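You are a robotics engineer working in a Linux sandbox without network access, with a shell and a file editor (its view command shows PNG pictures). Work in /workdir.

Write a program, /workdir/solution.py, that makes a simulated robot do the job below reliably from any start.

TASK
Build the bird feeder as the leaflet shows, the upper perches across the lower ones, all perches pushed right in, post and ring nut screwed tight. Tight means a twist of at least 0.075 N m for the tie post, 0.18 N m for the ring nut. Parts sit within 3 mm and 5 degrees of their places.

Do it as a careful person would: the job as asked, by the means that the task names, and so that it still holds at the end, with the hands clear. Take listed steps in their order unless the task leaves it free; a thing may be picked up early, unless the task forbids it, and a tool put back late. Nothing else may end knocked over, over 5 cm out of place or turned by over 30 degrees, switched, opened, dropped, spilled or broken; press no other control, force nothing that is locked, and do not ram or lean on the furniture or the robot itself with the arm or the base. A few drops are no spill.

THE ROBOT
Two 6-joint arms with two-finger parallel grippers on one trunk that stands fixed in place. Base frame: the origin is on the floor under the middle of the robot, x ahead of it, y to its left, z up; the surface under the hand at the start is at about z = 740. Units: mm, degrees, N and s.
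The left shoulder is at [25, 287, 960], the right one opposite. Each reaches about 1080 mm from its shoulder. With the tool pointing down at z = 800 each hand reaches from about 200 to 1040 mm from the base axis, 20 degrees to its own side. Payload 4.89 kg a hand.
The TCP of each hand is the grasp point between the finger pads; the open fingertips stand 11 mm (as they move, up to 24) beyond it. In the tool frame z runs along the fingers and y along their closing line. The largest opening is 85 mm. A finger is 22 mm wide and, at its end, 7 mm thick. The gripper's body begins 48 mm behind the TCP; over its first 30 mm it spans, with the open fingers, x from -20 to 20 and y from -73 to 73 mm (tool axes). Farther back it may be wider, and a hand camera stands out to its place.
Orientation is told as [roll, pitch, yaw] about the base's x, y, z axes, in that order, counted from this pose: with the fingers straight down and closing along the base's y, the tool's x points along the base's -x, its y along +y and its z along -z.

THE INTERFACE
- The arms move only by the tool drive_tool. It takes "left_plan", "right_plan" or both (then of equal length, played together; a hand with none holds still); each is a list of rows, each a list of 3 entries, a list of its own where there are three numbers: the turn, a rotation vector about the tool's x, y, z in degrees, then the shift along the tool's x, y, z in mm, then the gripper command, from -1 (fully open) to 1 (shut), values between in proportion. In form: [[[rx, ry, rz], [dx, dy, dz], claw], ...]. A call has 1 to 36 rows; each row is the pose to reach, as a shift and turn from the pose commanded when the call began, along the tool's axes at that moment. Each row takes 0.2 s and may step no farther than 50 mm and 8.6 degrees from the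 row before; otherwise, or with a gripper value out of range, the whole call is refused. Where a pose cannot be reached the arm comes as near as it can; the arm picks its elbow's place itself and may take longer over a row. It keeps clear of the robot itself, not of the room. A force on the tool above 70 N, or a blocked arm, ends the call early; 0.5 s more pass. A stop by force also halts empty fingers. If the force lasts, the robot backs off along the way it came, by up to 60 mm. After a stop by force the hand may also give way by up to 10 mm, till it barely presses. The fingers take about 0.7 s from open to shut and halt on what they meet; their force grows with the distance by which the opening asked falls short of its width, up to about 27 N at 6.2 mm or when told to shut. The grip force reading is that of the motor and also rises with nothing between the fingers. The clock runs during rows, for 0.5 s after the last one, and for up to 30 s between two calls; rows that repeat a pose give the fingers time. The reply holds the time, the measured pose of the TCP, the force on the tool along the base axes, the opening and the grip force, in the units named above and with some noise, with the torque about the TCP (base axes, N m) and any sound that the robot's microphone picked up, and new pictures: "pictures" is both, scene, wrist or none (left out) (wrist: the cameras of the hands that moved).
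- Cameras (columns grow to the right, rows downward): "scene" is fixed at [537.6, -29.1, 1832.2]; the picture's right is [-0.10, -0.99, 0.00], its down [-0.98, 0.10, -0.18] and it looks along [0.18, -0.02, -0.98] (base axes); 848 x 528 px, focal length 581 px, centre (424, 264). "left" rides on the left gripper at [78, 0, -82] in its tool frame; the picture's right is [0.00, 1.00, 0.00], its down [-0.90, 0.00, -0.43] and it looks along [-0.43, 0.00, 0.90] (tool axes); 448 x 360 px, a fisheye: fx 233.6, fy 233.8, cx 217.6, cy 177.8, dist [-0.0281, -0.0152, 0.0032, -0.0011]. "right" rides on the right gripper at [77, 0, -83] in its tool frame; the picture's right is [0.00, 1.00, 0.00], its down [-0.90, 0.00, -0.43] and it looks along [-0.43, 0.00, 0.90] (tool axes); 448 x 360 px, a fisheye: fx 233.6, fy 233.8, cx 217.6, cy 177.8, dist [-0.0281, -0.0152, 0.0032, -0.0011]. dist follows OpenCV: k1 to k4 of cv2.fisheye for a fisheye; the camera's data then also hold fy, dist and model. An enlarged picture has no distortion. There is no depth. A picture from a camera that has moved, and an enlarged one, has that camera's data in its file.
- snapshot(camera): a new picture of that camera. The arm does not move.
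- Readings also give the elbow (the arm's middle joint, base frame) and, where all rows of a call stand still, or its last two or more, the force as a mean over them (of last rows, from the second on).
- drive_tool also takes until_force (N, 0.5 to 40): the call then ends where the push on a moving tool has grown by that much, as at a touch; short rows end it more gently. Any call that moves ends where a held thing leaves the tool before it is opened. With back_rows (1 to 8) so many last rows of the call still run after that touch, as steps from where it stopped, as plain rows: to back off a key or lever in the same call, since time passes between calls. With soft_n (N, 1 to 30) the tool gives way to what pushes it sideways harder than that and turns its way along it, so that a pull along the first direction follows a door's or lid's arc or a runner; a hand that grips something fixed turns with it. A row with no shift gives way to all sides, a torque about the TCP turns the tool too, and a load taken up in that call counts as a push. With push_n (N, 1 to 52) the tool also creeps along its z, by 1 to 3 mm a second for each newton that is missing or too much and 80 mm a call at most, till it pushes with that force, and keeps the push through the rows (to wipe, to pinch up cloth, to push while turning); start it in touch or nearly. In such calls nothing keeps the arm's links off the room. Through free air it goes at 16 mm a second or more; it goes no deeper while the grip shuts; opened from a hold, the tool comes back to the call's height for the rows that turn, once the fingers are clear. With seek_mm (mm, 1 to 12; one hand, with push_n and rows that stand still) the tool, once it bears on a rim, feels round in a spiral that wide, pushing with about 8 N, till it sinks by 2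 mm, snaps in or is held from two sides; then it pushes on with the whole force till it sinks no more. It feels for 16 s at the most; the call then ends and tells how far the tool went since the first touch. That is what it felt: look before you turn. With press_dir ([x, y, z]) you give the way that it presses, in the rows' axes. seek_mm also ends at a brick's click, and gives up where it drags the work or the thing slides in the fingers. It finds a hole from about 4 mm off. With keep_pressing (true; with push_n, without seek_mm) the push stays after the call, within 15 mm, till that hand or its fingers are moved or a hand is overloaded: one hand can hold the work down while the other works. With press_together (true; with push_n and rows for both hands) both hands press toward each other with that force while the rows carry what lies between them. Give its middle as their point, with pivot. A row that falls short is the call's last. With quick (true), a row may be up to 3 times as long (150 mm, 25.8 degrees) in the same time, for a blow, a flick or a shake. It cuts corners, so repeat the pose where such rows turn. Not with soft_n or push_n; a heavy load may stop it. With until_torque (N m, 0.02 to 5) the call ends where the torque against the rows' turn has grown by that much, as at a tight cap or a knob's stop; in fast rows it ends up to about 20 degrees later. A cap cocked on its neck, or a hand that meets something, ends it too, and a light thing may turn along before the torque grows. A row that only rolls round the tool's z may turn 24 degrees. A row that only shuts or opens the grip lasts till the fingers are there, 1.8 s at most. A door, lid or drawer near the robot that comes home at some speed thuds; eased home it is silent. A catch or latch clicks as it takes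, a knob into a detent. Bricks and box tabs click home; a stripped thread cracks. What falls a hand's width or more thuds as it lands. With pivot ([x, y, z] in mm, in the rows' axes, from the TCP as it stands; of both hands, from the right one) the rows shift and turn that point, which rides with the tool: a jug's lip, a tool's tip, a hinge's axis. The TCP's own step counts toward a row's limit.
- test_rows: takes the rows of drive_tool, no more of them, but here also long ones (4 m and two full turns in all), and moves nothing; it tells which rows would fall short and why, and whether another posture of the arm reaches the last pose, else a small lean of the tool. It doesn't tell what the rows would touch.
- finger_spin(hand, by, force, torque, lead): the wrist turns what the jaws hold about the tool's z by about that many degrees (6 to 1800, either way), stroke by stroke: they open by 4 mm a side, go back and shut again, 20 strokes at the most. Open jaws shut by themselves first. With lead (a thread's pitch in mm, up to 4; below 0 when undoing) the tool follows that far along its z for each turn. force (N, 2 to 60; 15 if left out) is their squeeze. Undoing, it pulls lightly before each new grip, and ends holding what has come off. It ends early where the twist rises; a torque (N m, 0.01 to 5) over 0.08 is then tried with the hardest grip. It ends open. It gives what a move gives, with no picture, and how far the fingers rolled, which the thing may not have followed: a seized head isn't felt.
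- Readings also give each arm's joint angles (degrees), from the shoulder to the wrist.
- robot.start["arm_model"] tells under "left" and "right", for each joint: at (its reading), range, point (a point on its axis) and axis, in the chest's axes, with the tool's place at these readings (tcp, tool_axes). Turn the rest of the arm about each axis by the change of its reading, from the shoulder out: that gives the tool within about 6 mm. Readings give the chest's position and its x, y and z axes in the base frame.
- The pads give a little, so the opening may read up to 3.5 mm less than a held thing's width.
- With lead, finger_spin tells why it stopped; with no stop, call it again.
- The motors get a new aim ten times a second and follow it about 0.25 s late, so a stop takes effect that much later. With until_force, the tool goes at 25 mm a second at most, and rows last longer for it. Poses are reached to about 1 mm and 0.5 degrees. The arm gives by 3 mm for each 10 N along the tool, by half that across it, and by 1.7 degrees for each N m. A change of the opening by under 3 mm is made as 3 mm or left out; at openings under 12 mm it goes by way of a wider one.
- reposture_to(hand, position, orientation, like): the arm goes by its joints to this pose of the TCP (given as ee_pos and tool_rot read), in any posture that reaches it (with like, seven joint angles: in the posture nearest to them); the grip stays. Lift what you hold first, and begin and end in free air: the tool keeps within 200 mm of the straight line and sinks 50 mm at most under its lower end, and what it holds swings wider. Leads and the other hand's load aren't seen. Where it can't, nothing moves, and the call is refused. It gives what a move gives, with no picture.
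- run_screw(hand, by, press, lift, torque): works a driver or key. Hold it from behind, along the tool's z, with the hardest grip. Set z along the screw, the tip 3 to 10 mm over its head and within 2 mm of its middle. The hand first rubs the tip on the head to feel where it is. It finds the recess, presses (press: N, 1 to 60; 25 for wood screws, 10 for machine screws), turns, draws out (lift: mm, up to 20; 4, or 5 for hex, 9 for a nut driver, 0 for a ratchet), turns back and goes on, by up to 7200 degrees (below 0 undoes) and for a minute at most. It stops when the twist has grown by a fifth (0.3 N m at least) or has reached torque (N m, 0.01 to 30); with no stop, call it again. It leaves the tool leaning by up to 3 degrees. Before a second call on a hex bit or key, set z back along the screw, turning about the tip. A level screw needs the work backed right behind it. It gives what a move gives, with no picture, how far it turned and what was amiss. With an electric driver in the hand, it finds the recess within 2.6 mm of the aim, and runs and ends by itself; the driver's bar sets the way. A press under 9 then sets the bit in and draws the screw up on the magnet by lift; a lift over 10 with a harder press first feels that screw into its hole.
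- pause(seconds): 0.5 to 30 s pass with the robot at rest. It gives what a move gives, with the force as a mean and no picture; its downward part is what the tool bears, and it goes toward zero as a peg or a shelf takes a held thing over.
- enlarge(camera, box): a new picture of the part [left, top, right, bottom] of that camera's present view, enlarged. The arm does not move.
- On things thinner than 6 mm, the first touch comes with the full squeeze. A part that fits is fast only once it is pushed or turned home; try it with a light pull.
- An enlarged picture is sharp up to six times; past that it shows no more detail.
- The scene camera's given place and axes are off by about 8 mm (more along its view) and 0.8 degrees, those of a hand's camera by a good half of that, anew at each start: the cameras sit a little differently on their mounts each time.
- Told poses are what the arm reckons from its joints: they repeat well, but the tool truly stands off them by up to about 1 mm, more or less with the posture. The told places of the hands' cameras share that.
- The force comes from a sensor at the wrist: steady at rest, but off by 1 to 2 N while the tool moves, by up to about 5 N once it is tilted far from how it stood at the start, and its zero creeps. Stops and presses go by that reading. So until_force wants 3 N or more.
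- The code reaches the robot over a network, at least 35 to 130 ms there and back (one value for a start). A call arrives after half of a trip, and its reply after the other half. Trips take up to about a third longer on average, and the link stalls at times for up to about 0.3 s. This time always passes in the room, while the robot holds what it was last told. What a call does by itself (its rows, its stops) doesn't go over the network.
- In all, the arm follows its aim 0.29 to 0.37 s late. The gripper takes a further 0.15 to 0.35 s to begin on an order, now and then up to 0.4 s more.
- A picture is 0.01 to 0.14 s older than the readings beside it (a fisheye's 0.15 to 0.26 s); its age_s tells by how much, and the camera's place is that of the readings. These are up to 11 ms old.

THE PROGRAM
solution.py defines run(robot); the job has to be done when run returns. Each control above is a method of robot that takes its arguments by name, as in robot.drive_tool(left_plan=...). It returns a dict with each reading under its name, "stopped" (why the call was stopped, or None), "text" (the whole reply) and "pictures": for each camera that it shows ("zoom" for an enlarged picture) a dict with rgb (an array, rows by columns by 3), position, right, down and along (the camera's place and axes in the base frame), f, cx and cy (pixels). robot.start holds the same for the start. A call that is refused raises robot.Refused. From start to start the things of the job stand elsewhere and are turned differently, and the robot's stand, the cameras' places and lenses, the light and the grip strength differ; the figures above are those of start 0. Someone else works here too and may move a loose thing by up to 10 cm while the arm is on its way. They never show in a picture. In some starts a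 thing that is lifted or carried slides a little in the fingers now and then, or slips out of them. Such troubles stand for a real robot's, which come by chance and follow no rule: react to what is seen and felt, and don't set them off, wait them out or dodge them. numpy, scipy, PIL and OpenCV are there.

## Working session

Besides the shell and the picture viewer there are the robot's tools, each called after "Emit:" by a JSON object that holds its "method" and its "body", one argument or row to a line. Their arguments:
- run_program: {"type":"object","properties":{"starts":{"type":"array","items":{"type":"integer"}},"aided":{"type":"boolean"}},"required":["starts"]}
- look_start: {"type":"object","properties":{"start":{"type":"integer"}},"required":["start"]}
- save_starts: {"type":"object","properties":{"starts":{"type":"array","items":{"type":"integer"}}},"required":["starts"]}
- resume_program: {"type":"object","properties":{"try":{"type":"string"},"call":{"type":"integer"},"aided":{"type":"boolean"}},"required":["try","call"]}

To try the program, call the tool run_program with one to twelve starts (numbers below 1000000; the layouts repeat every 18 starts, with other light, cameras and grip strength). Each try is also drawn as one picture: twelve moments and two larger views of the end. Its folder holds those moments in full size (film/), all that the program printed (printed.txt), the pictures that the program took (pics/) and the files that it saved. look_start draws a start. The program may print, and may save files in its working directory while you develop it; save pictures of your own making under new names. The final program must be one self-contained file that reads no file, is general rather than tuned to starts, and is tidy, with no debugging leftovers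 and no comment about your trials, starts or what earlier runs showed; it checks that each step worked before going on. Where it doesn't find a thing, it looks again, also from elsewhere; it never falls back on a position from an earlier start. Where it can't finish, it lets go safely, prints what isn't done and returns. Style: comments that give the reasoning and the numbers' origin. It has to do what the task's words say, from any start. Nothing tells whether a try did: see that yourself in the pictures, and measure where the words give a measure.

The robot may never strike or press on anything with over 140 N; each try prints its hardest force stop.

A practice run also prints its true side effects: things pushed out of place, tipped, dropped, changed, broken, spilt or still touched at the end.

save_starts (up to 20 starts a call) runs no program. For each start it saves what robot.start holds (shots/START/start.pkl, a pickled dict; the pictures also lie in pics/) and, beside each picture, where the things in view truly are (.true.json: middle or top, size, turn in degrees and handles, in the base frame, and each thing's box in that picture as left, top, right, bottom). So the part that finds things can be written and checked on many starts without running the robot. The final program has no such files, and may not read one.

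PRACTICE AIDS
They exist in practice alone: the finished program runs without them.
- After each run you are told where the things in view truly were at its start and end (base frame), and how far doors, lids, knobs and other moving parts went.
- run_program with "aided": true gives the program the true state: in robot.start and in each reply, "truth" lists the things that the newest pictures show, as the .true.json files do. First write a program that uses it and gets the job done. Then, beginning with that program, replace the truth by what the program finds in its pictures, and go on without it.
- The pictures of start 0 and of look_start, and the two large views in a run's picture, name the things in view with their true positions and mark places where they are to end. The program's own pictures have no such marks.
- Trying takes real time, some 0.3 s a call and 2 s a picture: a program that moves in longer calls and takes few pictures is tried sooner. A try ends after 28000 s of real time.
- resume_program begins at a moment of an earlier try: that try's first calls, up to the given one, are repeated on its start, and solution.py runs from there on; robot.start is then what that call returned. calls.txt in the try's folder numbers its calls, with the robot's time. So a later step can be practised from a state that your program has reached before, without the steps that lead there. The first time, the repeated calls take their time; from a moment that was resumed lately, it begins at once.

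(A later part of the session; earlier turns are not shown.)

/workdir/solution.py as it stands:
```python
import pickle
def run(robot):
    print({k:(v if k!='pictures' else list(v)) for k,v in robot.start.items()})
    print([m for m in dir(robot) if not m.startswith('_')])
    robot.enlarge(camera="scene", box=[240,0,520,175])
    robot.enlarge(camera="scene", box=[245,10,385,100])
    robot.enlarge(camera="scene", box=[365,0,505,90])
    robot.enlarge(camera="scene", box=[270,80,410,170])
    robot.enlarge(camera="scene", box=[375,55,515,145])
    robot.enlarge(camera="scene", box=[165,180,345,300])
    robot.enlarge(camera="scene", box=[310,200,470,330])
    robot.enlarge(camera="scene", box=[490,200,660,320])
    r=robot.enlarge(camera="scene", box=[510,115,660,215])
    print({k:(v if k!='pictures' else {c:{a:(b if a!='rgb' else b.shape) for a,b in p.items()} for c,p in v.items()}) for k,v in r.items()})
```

View /workdir/pics/all0.png

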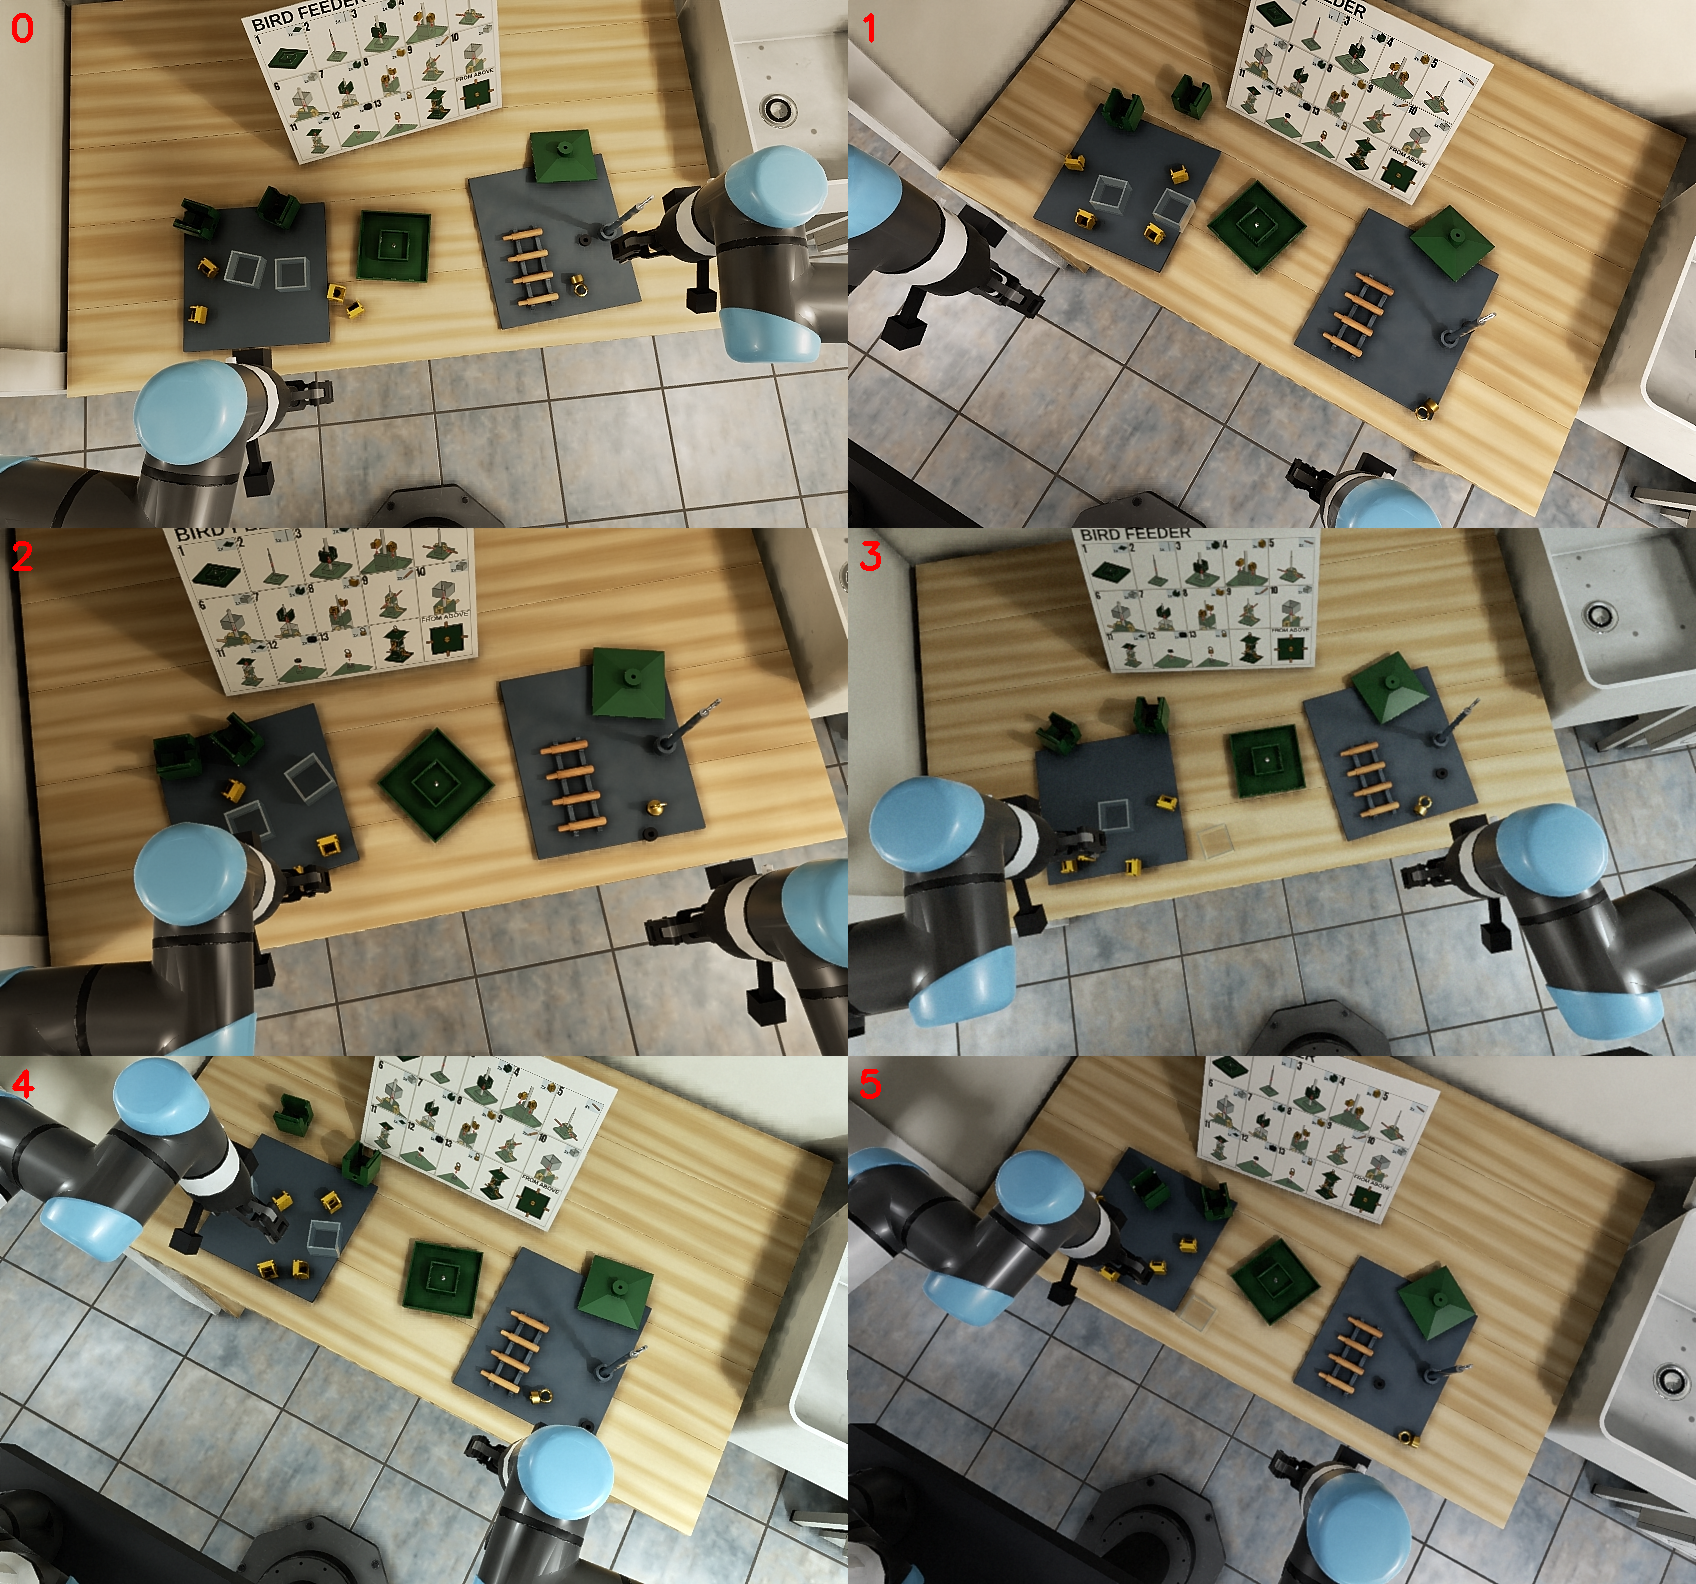

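View /workdir/pics/all1.png

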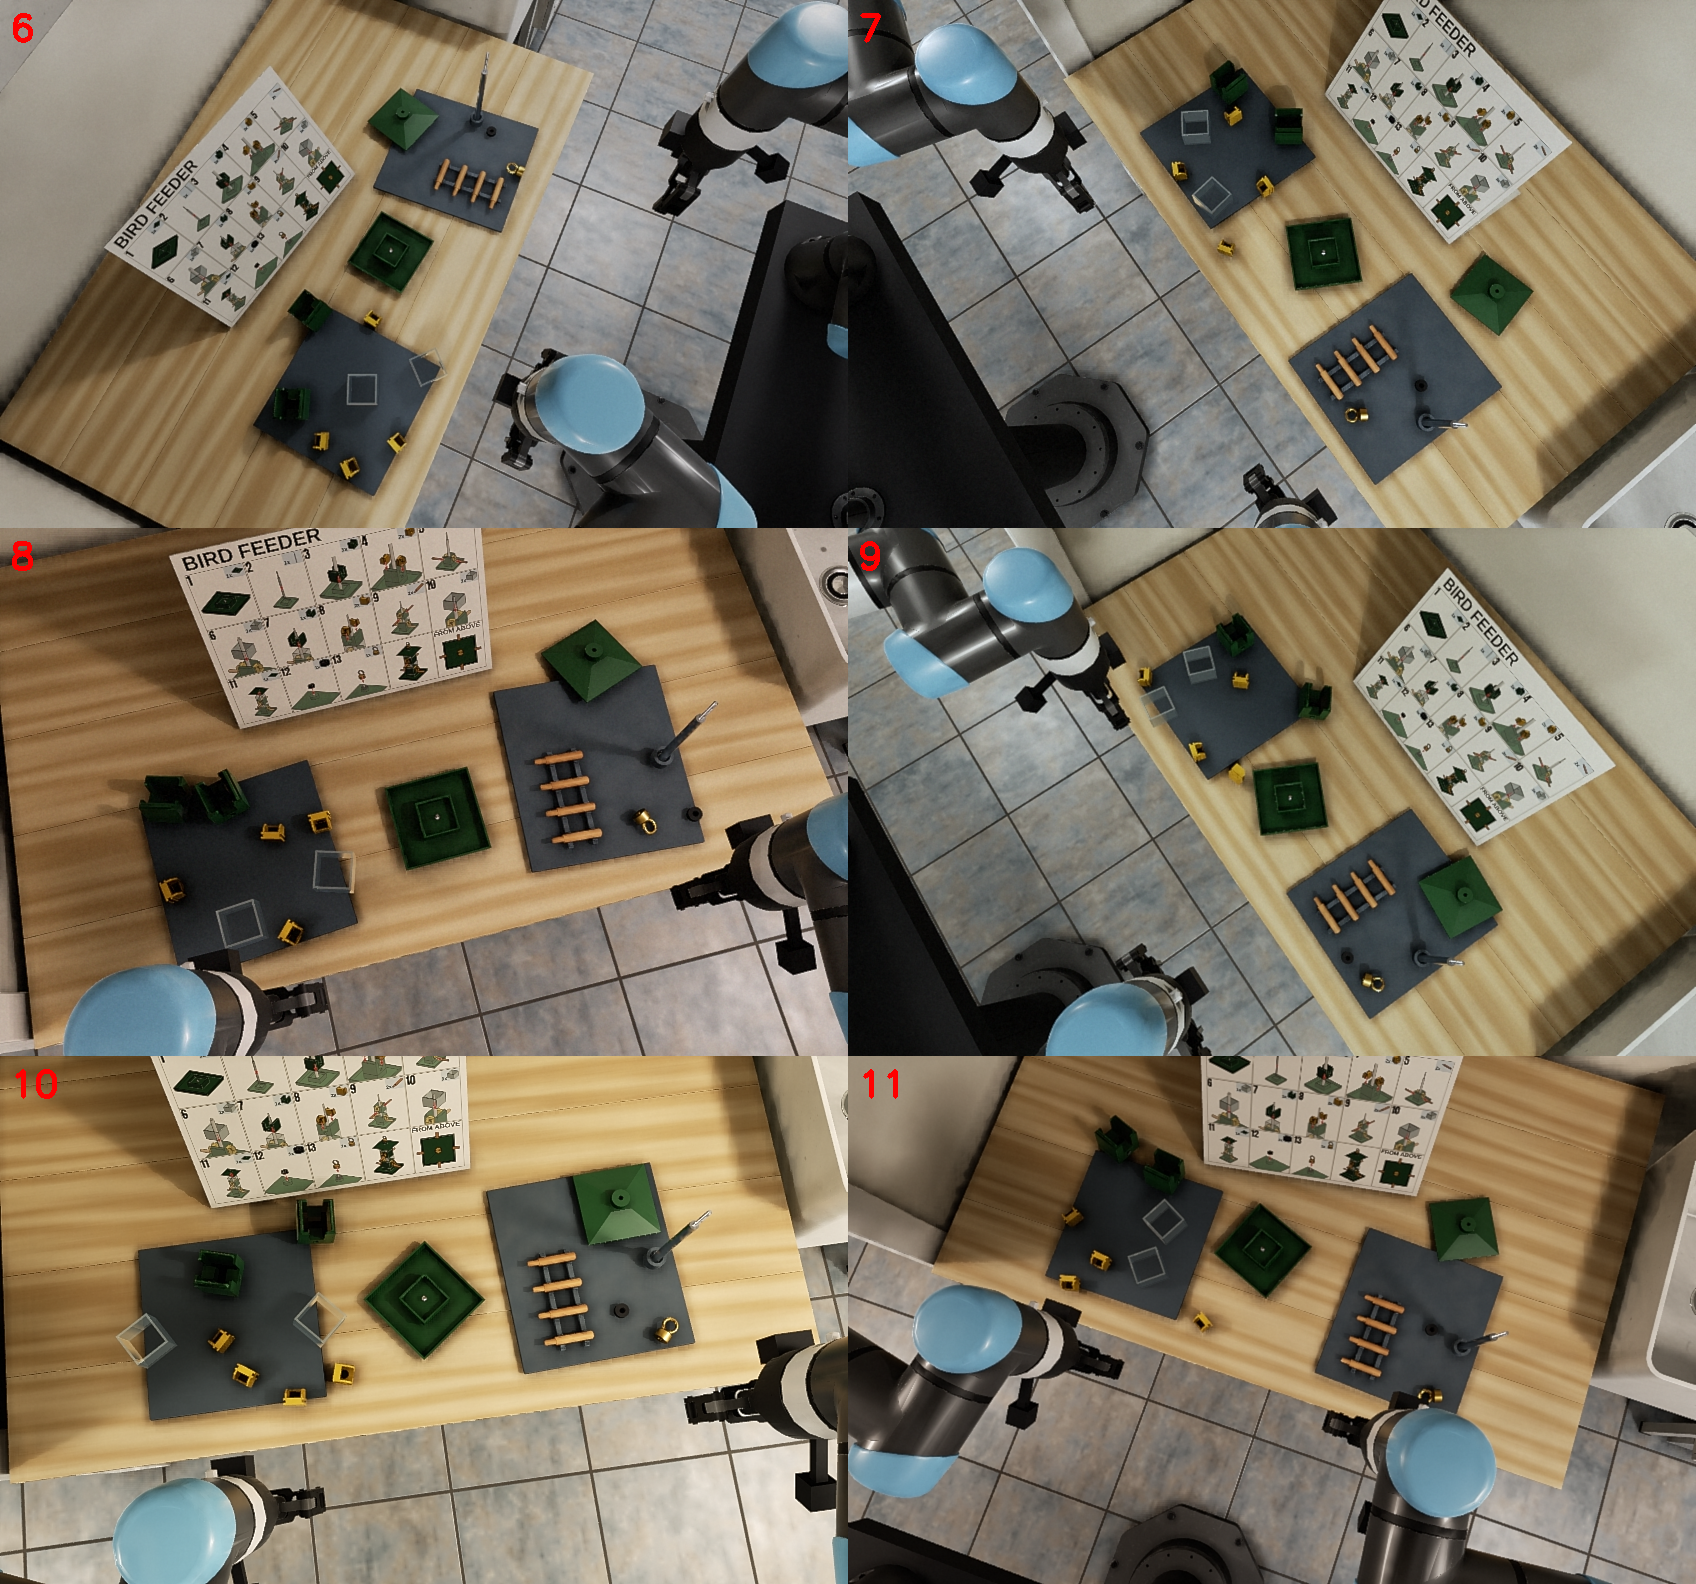

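View /workdir/pics/all2.png

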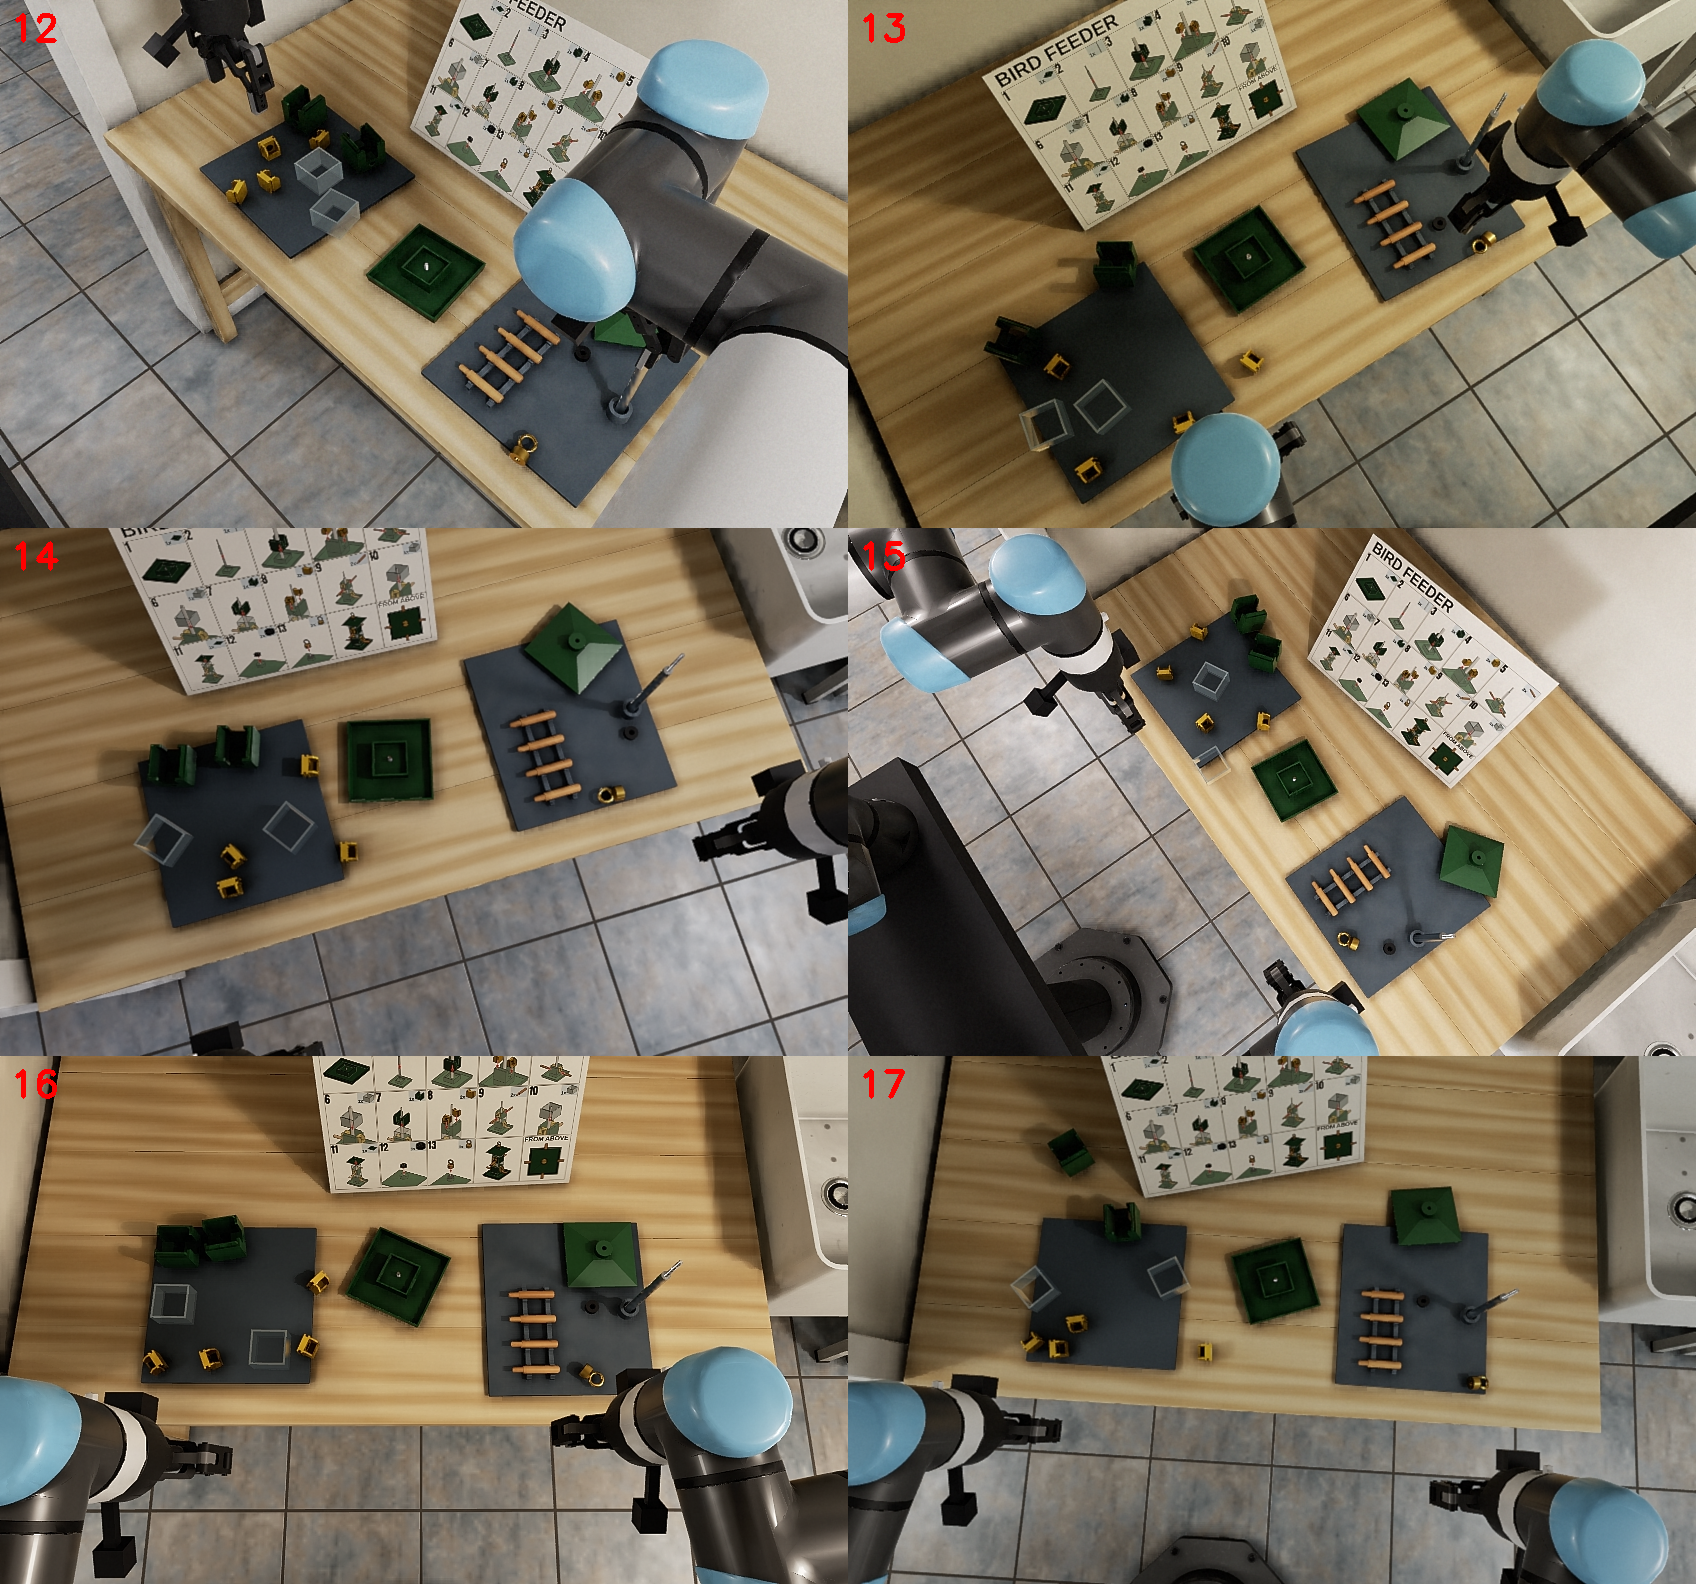

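```bash
cd /workdir; python3 - <<'EOF'
import pickle,numpy as np
np.set_printoptions(precision=3,suppress=True,linewidth=200)
d=pickle.load(open('shots/0/start.pkl','rb'))
print(d.keys())
import pprint
pprint.pprint(d['arm_model'],width=200)
for s in range(18):
    d=pickle.load(open(f'shots/{s}/start.pkl','rb'))
    print(s,d['left_ee_pos'],d['left_tool_rot'],d['right_ee_pos'],d['right_tool_rot'],d['chest position'],d['pictures']['scene']['position'],d['pictures']['scene']['f'],d['pictures']['left']['f'])
EOF
tail -c 6000 runs/002_start0/printed.txt | head -c 1500; grep -o "\['[a-z_]*'\(, '[a-zA-Z_]*'\)*\]" runs/002_start0/printed.txt
```

```text
dict_keys(['stopped', 'text', 'time_s', 'left_ee_pos', 'left_tool_rot', 'left_contact_force', 'left_wrist_torque', 'left_finger_gap', 'left_gripper_force', 'left_joint angles', 'left_elbow', 'right_ee_pos', 'right_tool_rot', 'right_contact_force', 'right_wrist_torque', 'right_finger_gap', 'right_gripper_force', 'right_joint angles', 'right_elbow', 'chest position', 'chest axes', 'pictures', 'arm_model'])
{'left': {'at': [14.73, 5.51, 0.0, 91.55, 97.07, 89.98, 14.74],
          'axis': [[0.0, 0.0, -1.0], [0.2542, 0.9672, 0.0], [0.0, 0.0, 0.0], [0.2542, 0.9672, 0.0], [-0.2542, -0.9672, 0.0], [0.9672, -0.2542, 0.0001], [-0.0001, 0.0003, 1.0]],
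          'point': [[60.0, 420.0, 0.0], [24.9, 286.5, 0.0], [24.9, 286.5, 0.0], [97.7, 402.8, 423.0], [474.0, 304.0, 374.8], [441.7, 181.1, 374.8], [538.4, 155.7, 274.8]],
          'range': [[-170.0, 170.0], [-95.0, 112.0], [0.0, 0.0], [2.0, 164.0], [-66.0, 273.0], [-170.0, 170.0], [-175.0, 175.0]],
          'slides': [False, False, False, False, False, False, False],
          'tcp': [538.4, 155.6, 132.8],
          'tool_axes': [[-1.0, -0.0003, -0.0001], [-0.0003, 1.0, -0.0003], [0.0001, -0.0003, -1.0]]},
 'right': {'at': [-6.99, 16.67, 0.0, 84.19, 100.91, 90.14, -7.04],
           'axis': [[0.0, 0.0, 1.0], [0.1216, 0.9926, 0.0], [0.0, 0.0, 0.0], [0.1216, 0.9926, 0.0], [-0.1216, -0.9926, 0.0], [-0.9926, 0.1216, -0.001], [0.0006, -0.0026, -1.0]],
           'point': [[60.0, -420.0, 0.0], [76.8, -283.0, 0.0], [76.8, -283.0, 0.0], [181.9, -427.9, 407.1], [564.0, -474.7, 333.3], [579.4, -348.7, 333.3], [678.8, -361.1, 233.4]],
           'range': [[-170.0, 170.0], [-95.0, 112.0], [0.0, 0.0], [2.0, 164.0], [-66.0, 273.0], [-170.0, 170.0], [-175.0, 175.0]],
           'slides': [False, False, False, False, False, False, False],
           'tcp': [678.9, -361.4, 91.3],
           'tool_axes': [[-1.0, -0.0009, -0.0006], [-0.0009, 1.0, -0.0026], [0.0006, -0.0026, -1.0]]}}
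0 [538.4, 155.4, 1092.9] [0.0, 0.0, 0.0] [678.7, -361.5, 1051.4] [-0.2, 0.0, 0.0] [0.0, -0.0, 960.0] [ 537.6  -29.1 1832.2] 580.8 233.6
1 [514.5, 222.1, 1126.6] [0.0, 0.0, 0.0] [503.8, -245.0, 1048.4] [0.0, 0.0, -0.1] [-0.2, 0.0, 960.0] [ 522.4 -140.8 1796.2] 582.5 233.6
2 [622.1, 215.8, 1061.5] [0.0, 0.0, 0.0] [505.3, -242.5, 1088.8] [0.0, -0.1, 0.0] [0.0, 0.1, 960.1] [ 541.6   41.4 1861.8] 725.3 233.6
3 [633.7, 298.7, 1124.4] [0.0, 0.0, 0.1] [525.4, -196.2, 1103.3] [-0.1, 0.0, -0.1] [0.1, 0.1, 960.0] [ 517.5   41.4 1849.4] 572.2 233.6
4 [641.3, 247.8, 1070.5] [0.0, 0.0, 0.0] [509.0, -234.1, 1048.6] [0.0, 0.0, 0.0] [0.1, -0.0, 960.0] [ 446.3 -140.1 1853.8] 606.1 233.6
5 [640.6, 182.4, 1033.1] [0.0, 0.0, 0.0] [507.9, -237.0, 1129.6] [0.1, -0.1, 0.0] [-0.0, 0.1, 960.3] [ 547.3 -137.7 1825.3] 544.0 233.6
6 [553.0, 89.5, 1096.0] [0.0, 0.0, 0.0] [482.3, -285.2, 1126.1] [0.1, 0.0, 0.0] [-0.0, -0.1, 959.8] [ 669.5  154.3 1804.6] 524.1 233.6
7 [537.3, 160.4, 1057.6] [0.0, 0.0, 0.0] [523.6, -392.1, 1051.8] [-0.1, -0.1, 0.0] [0.1, 0.2, 960.0] [ 589.6 -288.9 1791.6] 541.7 233.6
8 [535.2, 166.5, 1131.0] [0.0, 0.0, 0.0] [545.9, -343.1, 1033.4] [0.0, 0.0, 0.0] [0.2, 0.0, 960.0] [ 515.8   11.2 1841.6] 725.3 233.6
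9 [666.0, 245.9, 1034.6] [0.0, -0.1, 0.0] [531.1, -178.1, 1101.2] [0.1, -0.1, 0.0] [0.0, -0.1, 960.0] [ 670.7 -193.7 1808. ] 546.2 233.6
10 [554.5, 82.1, 1052.5] [0.0, 0.0, 0.0] [591.9, -422.4, 1129.6] [0.0, 0.0, 0.0] [0.0, -0.2, 960.0] [ 584.6  -89.9 1842.9] 725.3 233.6
11 [580.3, 174.3, 1063.0] [0.0, 0.0, 0.0] [605.4, -231.3, 1108.0] [0.0, 0.0, 0.0] [0.0, 0.0, 959.9] [ 607.3 -107.5 1843.4] 580.0 233.6
12 [651.2, 315.3, 1028.2] [0.0, 0.0, 0.0] [671.5, -248.3, 1048.2] [-0.1, -0.1, -0.1] [0.3, -0.1, 959.8] [ 291.5 -348.2 1593.9] 681.3 233.6
13 [532.6, 175.5, 1039.6] [-0.1, 0.1, 0.1] [638.8, -249.8, 1028.2] [0.0, -0.1, 0.0] [-0.2, 0.0, 959.9] [ 504.6  151.4 1833.2] 697.2 233.6
14 [547.5, 339.9, 1119.3] [0.0, 0.0, 0.0] [629.4, -212.2, 1096.3] [0.0, 0.0, 0.1] [0.1, -0.1, 960.1] [ 631.5  166.  1830.6] 698.6 233.6
15 [573.5, 212.7, 1105.3] [-0.1, 0.0, 0.1] [536.2, -284.3, 1113.0] [0.0, 0.0, -0.1] [0.1, 0.1, 960.1] [ 554.9 -206.8 1818. ] 543.0 233.6
16 [493.4, 265.8, 1120.9] [0.0, 0.0, 0.0] [524.4, -197.2, 1071.7] [0.0, 0.0, 0.0] [-0.1, 0.1, 959.8] [ 454.2   20.8 1805.4] 658.6 233.6
17 [535.2, 166.7, 1131.4] [0.0, 0.0, 0.0] [492.7, -394.8, 1126.5] [-0.1, -0.1, 0.0] [0.1, -0.0, 959.9] [ 551.4 -136.2 1899. ] 636.4 233.6
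 'yaw': 136.0, 'tilt': 0, 'foot_top_z': [749.0, 777.0]}, {'name': 'perch', 'centre': [661.0, -253.0, 762.0], 'size': [75.0, 12.0, 12.0], 'yaw': -85.0, 'tilt': 0, 'foot_top_z': [756.0, 768.0]}, {'name': 'feeding port', 'centre': [680.0, 87.0, 754.0], 'size': [24.0, 30.0, 28.0], 'yaw': 24.0, 'tilt': 0, 'foot_top_z': [740.0, 768.0]}, {'name': 'perch', 'centre': [703.0, -249.0, 762.0], 'size': [75.0, 12.0, 12.0], 'yaw': -85.0, 'tilt': 0, 'foot_top_z': [756.0, 768.0]}, {'name': 'seed tube', 'centre': [772.0, 281.0, 769.0], 'size': [56.0, 56.0, 40.0], 'yaw': 72.0, 'tilt': 0, 'foot_top_z': [749.0, 789.0]}, {'name': 'port collar', 'centre': [881.0, 211.0, 781.0], 'size': [56.0, 56.0, 64.0], 'yaw': -30.0, 'tilt': 0, 'foot_top_z': [749.0, 813.0]}, {'name': 'feeding port', 'centre': [700.0, 375.0, 763.0], 'size': [24.0, 30.0, 28.0], 'yaw': 79.0, 'tilt': 0, 'foot_top_z': [749.0, 777.0]}, {'name': 'perch', 'centre': [745.0, -245.0, 762.0], 'size': [75.0, 12.0, 12.0], 'yaw': -85.0, 'tilt': 0, 'foot_top_z': [756.0, 768.0]}, {'name': 'feeding port', 'centre': [715.0, 118.0, 752.0], 'size': [24.0, 30.0, 28.0], 'yaw': 38.0, 'tilt': 90, 'foot_top_z': [740.0, 764.0]}, {'name': 'perch', 'centre': [787.0, -241.0, 762.0], 'size': [75.0, 12.0, 12.0], 'yaw': -85.0, 'tilt': 0, 'foot_top_z': [756.0, 768.0]}, {'name': 'seed tube', 'centre': [754.0, 194.0, 769.0], 'size': [56.0, 56.0, 40.0], 'yaw': -92.0, 'tilt': 0, 'foot_top_z': [749.0, 789.0]}, {'name': 'feeder roof', 'centre': [940.0, -343.0, 765.0], ['scene', 'right', 'left']
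```

```bash
cd /workdir; python3 - <<'EOF'
import pickle,numpy as np,cv2
from scipy.spatial.transform import Rotation as Ro
np.set_printoptions(precision=3,suppress=True,linewidth=200)
R0=np.diag([-1.,1,-1])
ims=[]
for s in range(18):
    d=pickle.load(open(f'shots/{s}/start.pkl','rb'))
    o=[]
    for h in ['left','right']:
        R=Ro.from_euler('xyz',d[h+'_tool_rot'],degrees=True).as_matrix()@R0
        p=d['pictures'][h]
        o.append((R.T@(p['position']-d[h+'_ee_pos']),R.T@p['along'],R.T@p['right']))
    print(s,*o[0],'|',*o[1], d['pictures']['left']['cx'],d['pictures']['left']['dist'][0])
    ims.append(d['pictures']['left']['rgb'][:,:,::-1])
cv2.imwrite('pics/hands.png',np.vstack([np.hstack(ims[4*i:4*i+4]) for i in range(3)]))
EOF
```

```text
0 [ 77.2  -0.2 -81.8] [-0.431 -0.001  0.902] [0.001 1.    0.001] | [ 76.7     0.711 -82.903] [-0.431  0.     0.902] [0.001 1.    0.   ] 217.6 -0.0281
1 [ 77.9  -1.4 -82.3] [-0.433 -0.001  0.901] [0.002 1.    0.002] | [ 75.599  -0.832 -83.4  ] [-0.432 -0.001  0.902] [0.002 1.    0.002] 217.6 -0.0281
2 [ 75.4   0.  -82.4] [-0.431  0.     0.902] [-0.  1. -0.] | [ 77.055   0.9   -83.135] [-0.431  0.     0.902] [0. 1. 0.] 217.6 -0.0281
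3 [ 78.001  -0.764 -82.7  ] [-0.432 -0.001  0.902] [-0.001  1.     0.001] | [ 76.499  -0.879 -83.199] [-0.433  0.     0.902] [0.001 1.    0.   ] 217.6 -0.0281
4 [ 76.5  -1.2 -82.5] [-0.428 -0.001  0.904] [-0.002  1.     0.   ] | [ 76.1   0.2 -83.1] [-0.429 -0.001  0.903] [-0.001  1.     0.   ] 217.6 -0.0281
5 [ 78.2   0.9 -82.4] [-0.43  -0.001  0.903] [-0.003  1.     0.   ] | [ 77.455  -0.955 -83.337] [-0.43  -0.001  0.903] [-0.003  1.    -0.001] 217.6 -0.0281
6 [ 77.5   0.6 -82.6] [-0.429 -0.     0.903] [0. 1. 0.] | [ 77.3    -0.755 -83.301] [-0.43  -0.001  0.903] [-0.     1.     0.001] 217.6 -0.0281
7 [ 76.8   1.6 -82.1] [-0.43  -0.     0.903] [0.002 1.    0.001] | [ 77.855   0.055 -83.236] [-0.43  -0.     0.903] [0.002 1.    0.002] 217.6 -0.0281
8 [ 76.4   0.9 -82.4] [-0.431  0.     0.902] [ 0.  1. -0.] | [ 77.4   0.4 -83.1] [-0.431  0.001  0.902] [ 0.001  1.    -0.   ] 217.6 -0.0281
9 [ 77.256  -1.3   -82.335] [-0.431  0.     0.902] [-0.  1. -0.] | [ 76.055  -0.055 -83.233] [-0.432 -0.     0.902] [0. 1. 0.] 217.6 -0.0281
10 [ 75.8   1.1 -82.4] [-0.431 -0.002  0.902] [-0.001  1.     0.002] | [ 77.6   0.8 -83.3] [-0.43  -0.002  0.903] [-0.     1.     0.002] 217.6 -0.0281
11 [ 77.2  -1.6 -82.6] [-0.43   0.002  0.903] [ 0.002  1.    -0.001] | [ 75.7   0.2 -83.2] [-0.43   0.001  0.902] [ 0.001  1.    -0.   ] 217.6 -0.0281
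12 [ 75.3  -0.8 -82.2] [-0.429  0.002  0.903] [ 0.002  1.    -0.001] | [ 76.458   1.221 -83.036] [-0.429  0.002  0.904] [ 0.001  1.    -0.002] 217.6 -0.0281
13 [ 76.246  -1.311 -82.265] [-0.431  0.001  0.902] [-0.001  1.    -0.002] | [ 76.255   0.7   -83.333] [-0.43   0.001  0.903] [-0.     1.    -0.001] 217.6 -0.0281
14 [ 77.4  -1.6 -82.1] [-0.431 -0.001  0.902] [-0.001  1.     0.   ] | [ 75.5     0.032 -83.3  ] [-0.432 -0.001  0.902] [-0.001  1.     0.   ] 217.6 -0.0281
15 [ 78.101  -0.608 -82.499] [-0.43  -0.     0.903] [-0.002  1.    -0.001] | [ 76.299  -0.633 -82.9  ] [-0.43  -0.     0.903] [-0.  1.  0.] 217.6 -0.0281
16 [ 77.    0.9 -82.5] [-0.431 -0.001  0.902] [-0.001  1.     0.   ] | [ 77.5  -0.5 -83.3] [-0.43   0.     0.903] [-0.001  1.    -0.001] 217.6 -0.0281
17 [ 75.7   0.  -82.4] [-0.43  -0.002  0.903] [-0.001  1.     0.001] | [ 77.055   1.055 -83.137] [-0.429 -0.002  0.903] [-0.001  1.     0.001] 217.6 -0.0281
```

View /workdir/pics/hands.png

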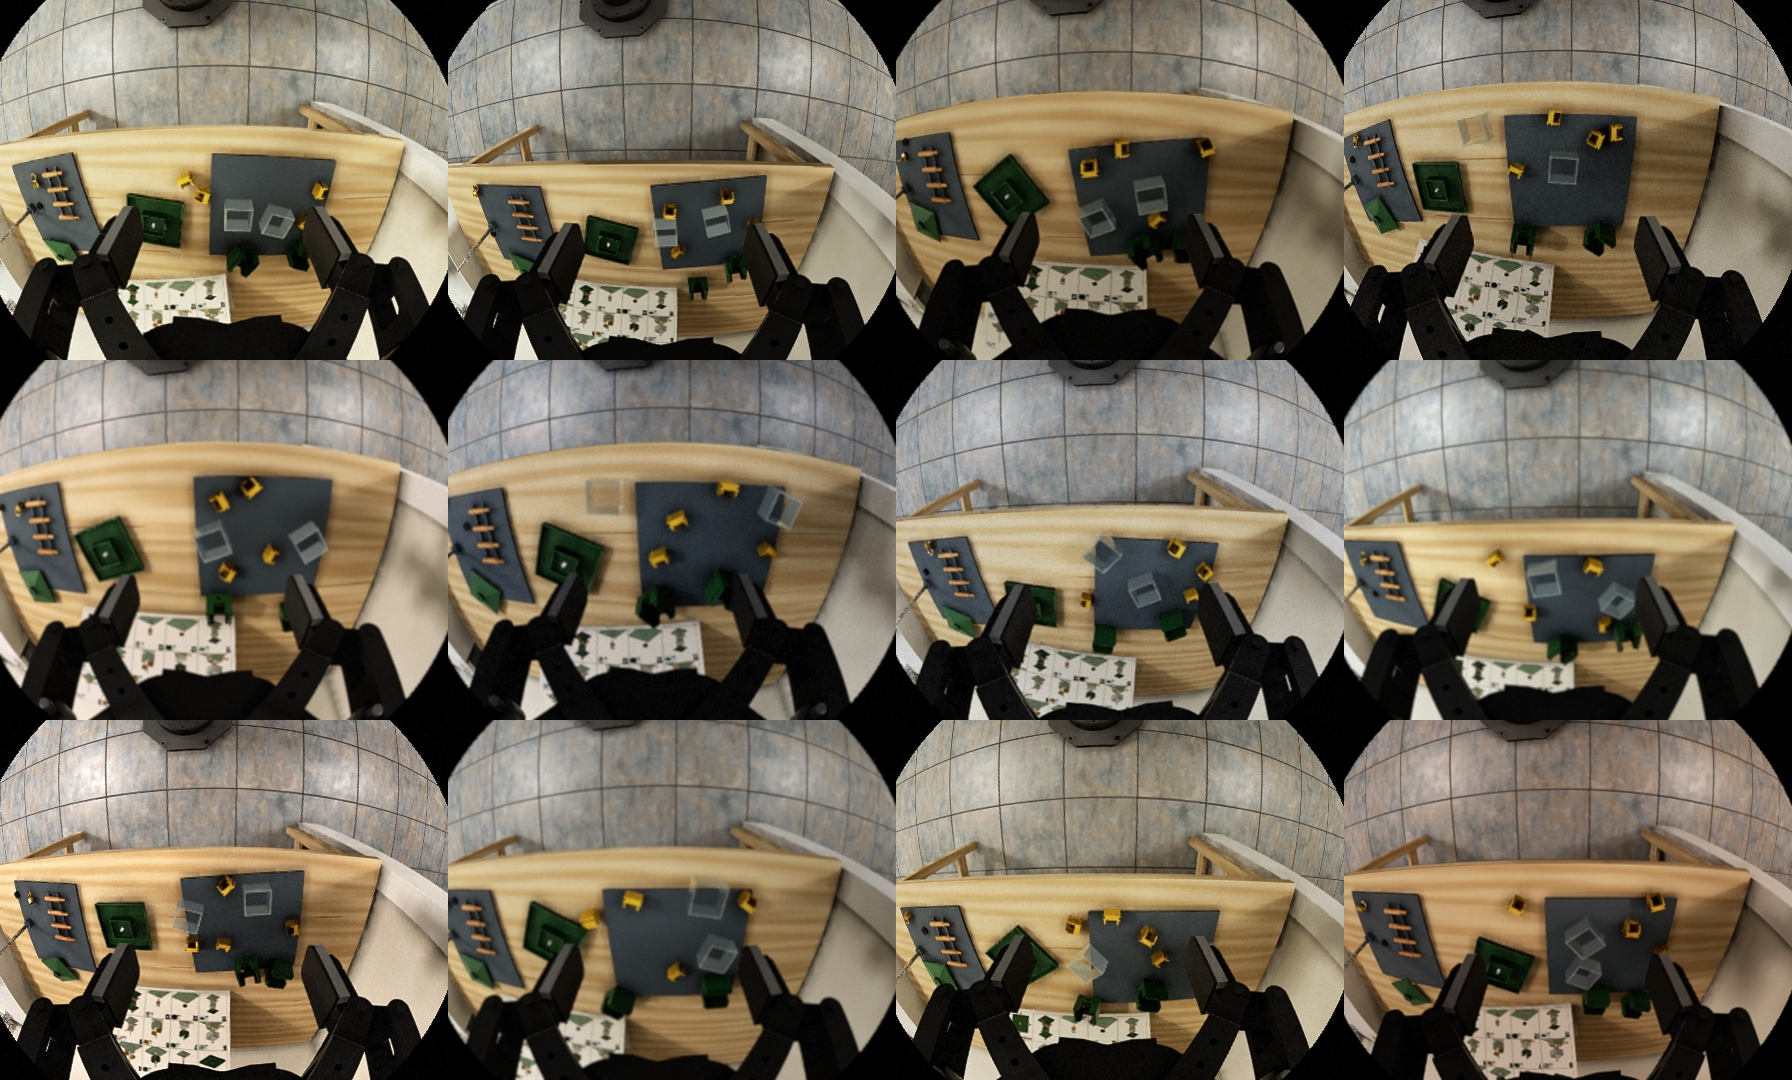

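```bash
mkdir -p /workdir/dev; cd /workdir; cat > dev/base0.py <<'EOF'
import numpy as np, pickle, time
from scipy.spatial.transform import Rotation as Rot
np.set_printoptions(precision=2, suppress=True, linewidth=200)
DOWN = np.diag([-1.0, 1.0, -1.0])
def pose(R=np.eye(3), p=(0,0,0)):
    T=np.eye(4); T[:3,:3]=R; T[:3,3]=p; return T
def rot(v): return Rot.from_rotvec(np.asarray(v,float),degrees=True).as_matrix()
def rotvec(R): return Rot.from_matrix(R).as_rotvec(degrees=True)
def inv(T): return pose(T[:3,:3].T,-T[:3,:3].T@T[:3,3])
def toolR(yaw=0,tilt=0):
    # tilt>0: fingers point away from the camera side (body leans to the camera side)
    return rot([0,0,yaw])@rot([0,-tilt,0])@DOWN
LOG=[]
class Arm:
    def __init__(s,robot,side):
        s.r=robot; s.side=side; s.last=robot.start; s.cmd=s.meas(); s.grip=1-2*s.last[side+'_finger_gap']/85.1 if s.last[side+'_finger_gap']<84 else -1
    def meas(s):
        return pose(Rot.from_euler('xyz',s.last[s.side+'_tool_rot'],degrees=True).as_matrix()@DOWN,s.last[s.side+'_ee_pos'])
    def get(s,k): return np.array(s.last[s.side+'_'+k])
    def rows(s,T,step=40,ang=8):
        D=inv(s.cmd)@T; rv=rotvec(D[:3,:3]); d=D[:3,3]
        n=int(max(1,np.ceil(np.linalg.norm(d)/step),np.ceil(np.linalg.norm(rv)/ang)))
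        return [[list(map(float,rv*k/n)),list(map(float,d*k/n)),float(s.grip)] for k in range(1,n+1)]
    def move(s,T,step=40,ang=8,hold=1,show=False,**kw):
        while True:
            rows=s.rows(T,step,ang)
            if len(rows)+hold<=36: break
            rows=rows[:30]
            s.last=s.r.drive_tool(**{s.side+'_plan':rows})
            s.cmd=s.cmd@pose(rot(rows[-1][0]),rows[-1][1])
        rows+=[rows[-1]]*hold
        s.last=s.r.drive_tool(**{s.side+'_plan':rows},**kw)
        s.cmd=T.copy()
        E=inv(T)@s.meas()
        if s.last['stopped'] or np.linalg.norm(E[:3,3])>3: s.cmd=s.meas()
        print(f"{s.last['time_s']:.1f}",s.side,'to',T[:3,3],'err',s.meas()[:3,3]-T[:3,3],rotvec(E[:3,:3]),'F',s.get('contact_force'),'M',s.get('wrist_torque'),'gap',s.get('finger_gap'),s.get('gripper_force'),s.last['stopped'] or '')
        if show or s.last['stopped']: print('   >>',[l for l in s.last['text'].split('\n') if not l.startswith(('left_','right_','chest','time'))])
        return s.last
    def gap(s,mm):
        s.grip=float(np.clip(1-2*mm/85,-1,1))
        s.last=s.r.drive_tool(**{s.side+'_plan':[[[0,0,0],[0,0,0],s.grip]]*2})
        print(f"{s.last['time_s']:.1f}",s.side,'gap',mm,'->',s.get('finger_gap'),s.get('gripper_force'),'F',s.get('contact_force'),s.last['stopped'] or '')
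    def zoom(s,box,tag='',cam=None):
        r=s.r.enlarge(camera=cam or s.side,box=[int(b) for b in box]); s.last=r
        LOG.append(dict(tag=tag,cam=cam or s.side,box=box,pic=r['pictures']['zoom'],tool=s.meas(),gap=float(s.get('finger_gap')),truth=r.get('truth')))
        return r
    def snap(s,tag='',cam=None):
        r=s.r.snapshot(camera=cam or s.side); s.last=r
        LOG.append(dict(tag=tag,cam=cam or s.side,box=None,pic=r['pictures'][cam or s.side],tool=s.meas(),gap=float(s.get('finger_gap')),truth=r.get('truth')))
        return r
CAM=pose(np.array([[0,1,0],[-.902,0,-.431],[-.431,0,.902]]).T,[77,0,-83])
def view_pose(target,dist,yaw,tilt):
    R=toolR(yaw,tilt); a=R@CAM[:3,2]
    return pose(R,np.array(target)-a*dist-R@CAM[:3,3])
def save(): pickle.dump(LOG,open('log.pkl','wb'))
EOF
cat > dev/e1.py <<'EOF'
def run(robot):
    t0=time.time()
    L=Arm(robot,'left'); R=Arm(robot,'right')
    import os; print(os.getcwd(), os.cpu_count())
    L.zoom([0,0,448,360],'full'); print({k:v for k,v in LOG[-1]['pic'].items() if k!='rgb'},LOG[-1]['pic']['rgb'].shape)
    L.zoom([70,180,370,360],'fingers'); print({k:v for k,v in LOG[-1]['pic'].items() if k!='rgb'},LOG[-1]['pic']['rgb'].shape)
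    L.zoom([70,190,170,300],'finger'); print({k:v for k,v in LOG[-1]['pic'].items() if k!='rgb'},LOG[-1]['pic']['rgb'].shape)
    print(time.time()-t0)
    box=[218-60,178-50,218+60,178+50]
    for tgt,name in [([700,100,754],'ports'),([792,3,754],'dish')]:
        for yaw,tilt in [(0,-25),(0,20),(-70,10),(60,10),(120,10),(-130,10)]:
            L.move(view_pose(tgt,230 if name=='ports' else 300,yaw,tilt)); print(L.get('joint angles'))
            L.zoom(box if name=='dish' else [218-45,178-36,218+45,178+36],name)
    print(time.time()-t0)
    save()
EOF
cat dev/base0.py dev/e1.py > solution.py
```

```text
(no output)
```

Emit:
{"method": "run_program", "body": {
  "starts": [0],
  "aided": true
}}

```text
start 0: the program crashed; ended at 0 s after 1 calls; force stops 0; side effects: none; picture: runs/003_start0/film.png
truly, at the start (base frame, mm): seed dish middle [792.0, 3.0, 754.0], turned -99.0 degrees; port collar middle [874.0, 362.0, 781.0], turned 66.0 degrees; feeding port middle [783.0, 351.0, 763.0], turned 136.0 degrees; perch middle [661.0, -253.0, 762.0], turned -85.0 degrees; feeding port middle [680.0, 87.0, 754.0], turned 24.0 degrees; perch middle [703.0, -249.0, 762.0], turned -85.0 degrees; seed tube middle [772.0, 281.0, 769.0], turned 72.0 degrees; port collar middle [881.0, 211.0, 781.0], turned -30.0 degrees; feeding port middle [700.0, 375.0, 763.0], turned 79.0 degrees; perch middle [745.0, -245.0, 762.0], turned -85.0 degrees; feeding port middle [715.0, 118.0, 752.0], turned 38.0 degrees; perch middle [787.0, -241.0, 762.0], turned -85.0 degrees; seed tube middle [754.0, 194.0, 769.0], turned -92.0 degrees; feeder roof middle [940.0, -343.0, 765.0], turned 176.0 degrees; rain washer middle [766.0, -360.0, 753.0], turned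 -103.0 degrees; tie post middle [776.0, -402.0, 866.0], turned -85.0 degrees
truly, at the end (base frame, mm): seed dish middle [792.0, 3.0, 754.0], turned -99.0 degrees; port collar middle [874.0, 362.0, 781.0], turned 66.0 degrees; feeding port middle [783.0, 351.0, 763.0], turned 136.0 degrees; perch middle [661.0, -253.0, 762.0], turned -85.0 degrees; feeding port middle [680.0, 87.0, 754.0], turned 24.0 degrees; perch middle [703.0, -249.0, 762.0], turned -85.0 degrees; seed tube middle [772.0, 281.0, 769.0], turned 72.0 degrees; port collar middle [881.0, 211.0, 781.0], turned -30.0 degrees; feeding port middle [700.0, 375.0, 763.0], turned 79.0 degrees; perch middle [745.0, -245.0, 762.0], turned -85.0 degrees; feeding port middle [715.0, 118.0, 752.0], turned 38.0 degrees; perch middle [787.0, -241.0, 762.0], turned -85.0 degrees; seed tube middle [754.0, 194.0, 769.0], turned -92.0 degrees; feeder roof middle [940.0, -343.0, 765.0], turned 176.0 degrees; rain washer middle [766.0, -360.0, 753.0], turned -103.0 degrees; tie post middle [776.0, -402.0, 866.0], turned -85.0 degrees
/workdir/runs/003_start0 2
Traceback (most recent call last):
  File "solution.py", line 60, in run
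    L.zoom([0,0,448,360],'full'); print({k:v for k,v in LOG[-1]['pic'].items() if k!='rgb'},LOG[-1]['pic']['rgb'].shape)
    ~~~~~~^^^^^^^^^^^^^^^^^^^^^^
  File "solution.py", line 45, in zoom
    LOG.append(dict(tag=tag,cam=cam or s.side,box=box,pic=r['pictures']['zoom'],tool=s.meas(),gap=float(s.get('finger_gap')),truth=r.get('truth')))
                                                                                     ~~~~~~^^
  File "solution.py", line 18, in meas
    return pose(Rot.from_euler('xyz',s.last[s.side+'_tool_rot'],degrees=True).as_matrix()@DOWN,s.last[s.side+'_ee_pos'])
                                     ~~~~~~^^^^^^^^^^^^^^^^^^^^
KeyError: 'left_tool_rot'
```

```bash
cd /workdir; sed -i 's/box=\[int(b) for b in box\]); s.last=r/box=[int(b) for b in box])/; s/r=s.r.snapshot(camera=cam or s.side); s.last=r/r=s.r.snapshot(camera=cam or s.side); print(r.keys())/' dev/base0.py; cat dev/base0.py dev/e1.py > solution.py
```

```text
(no output)
```

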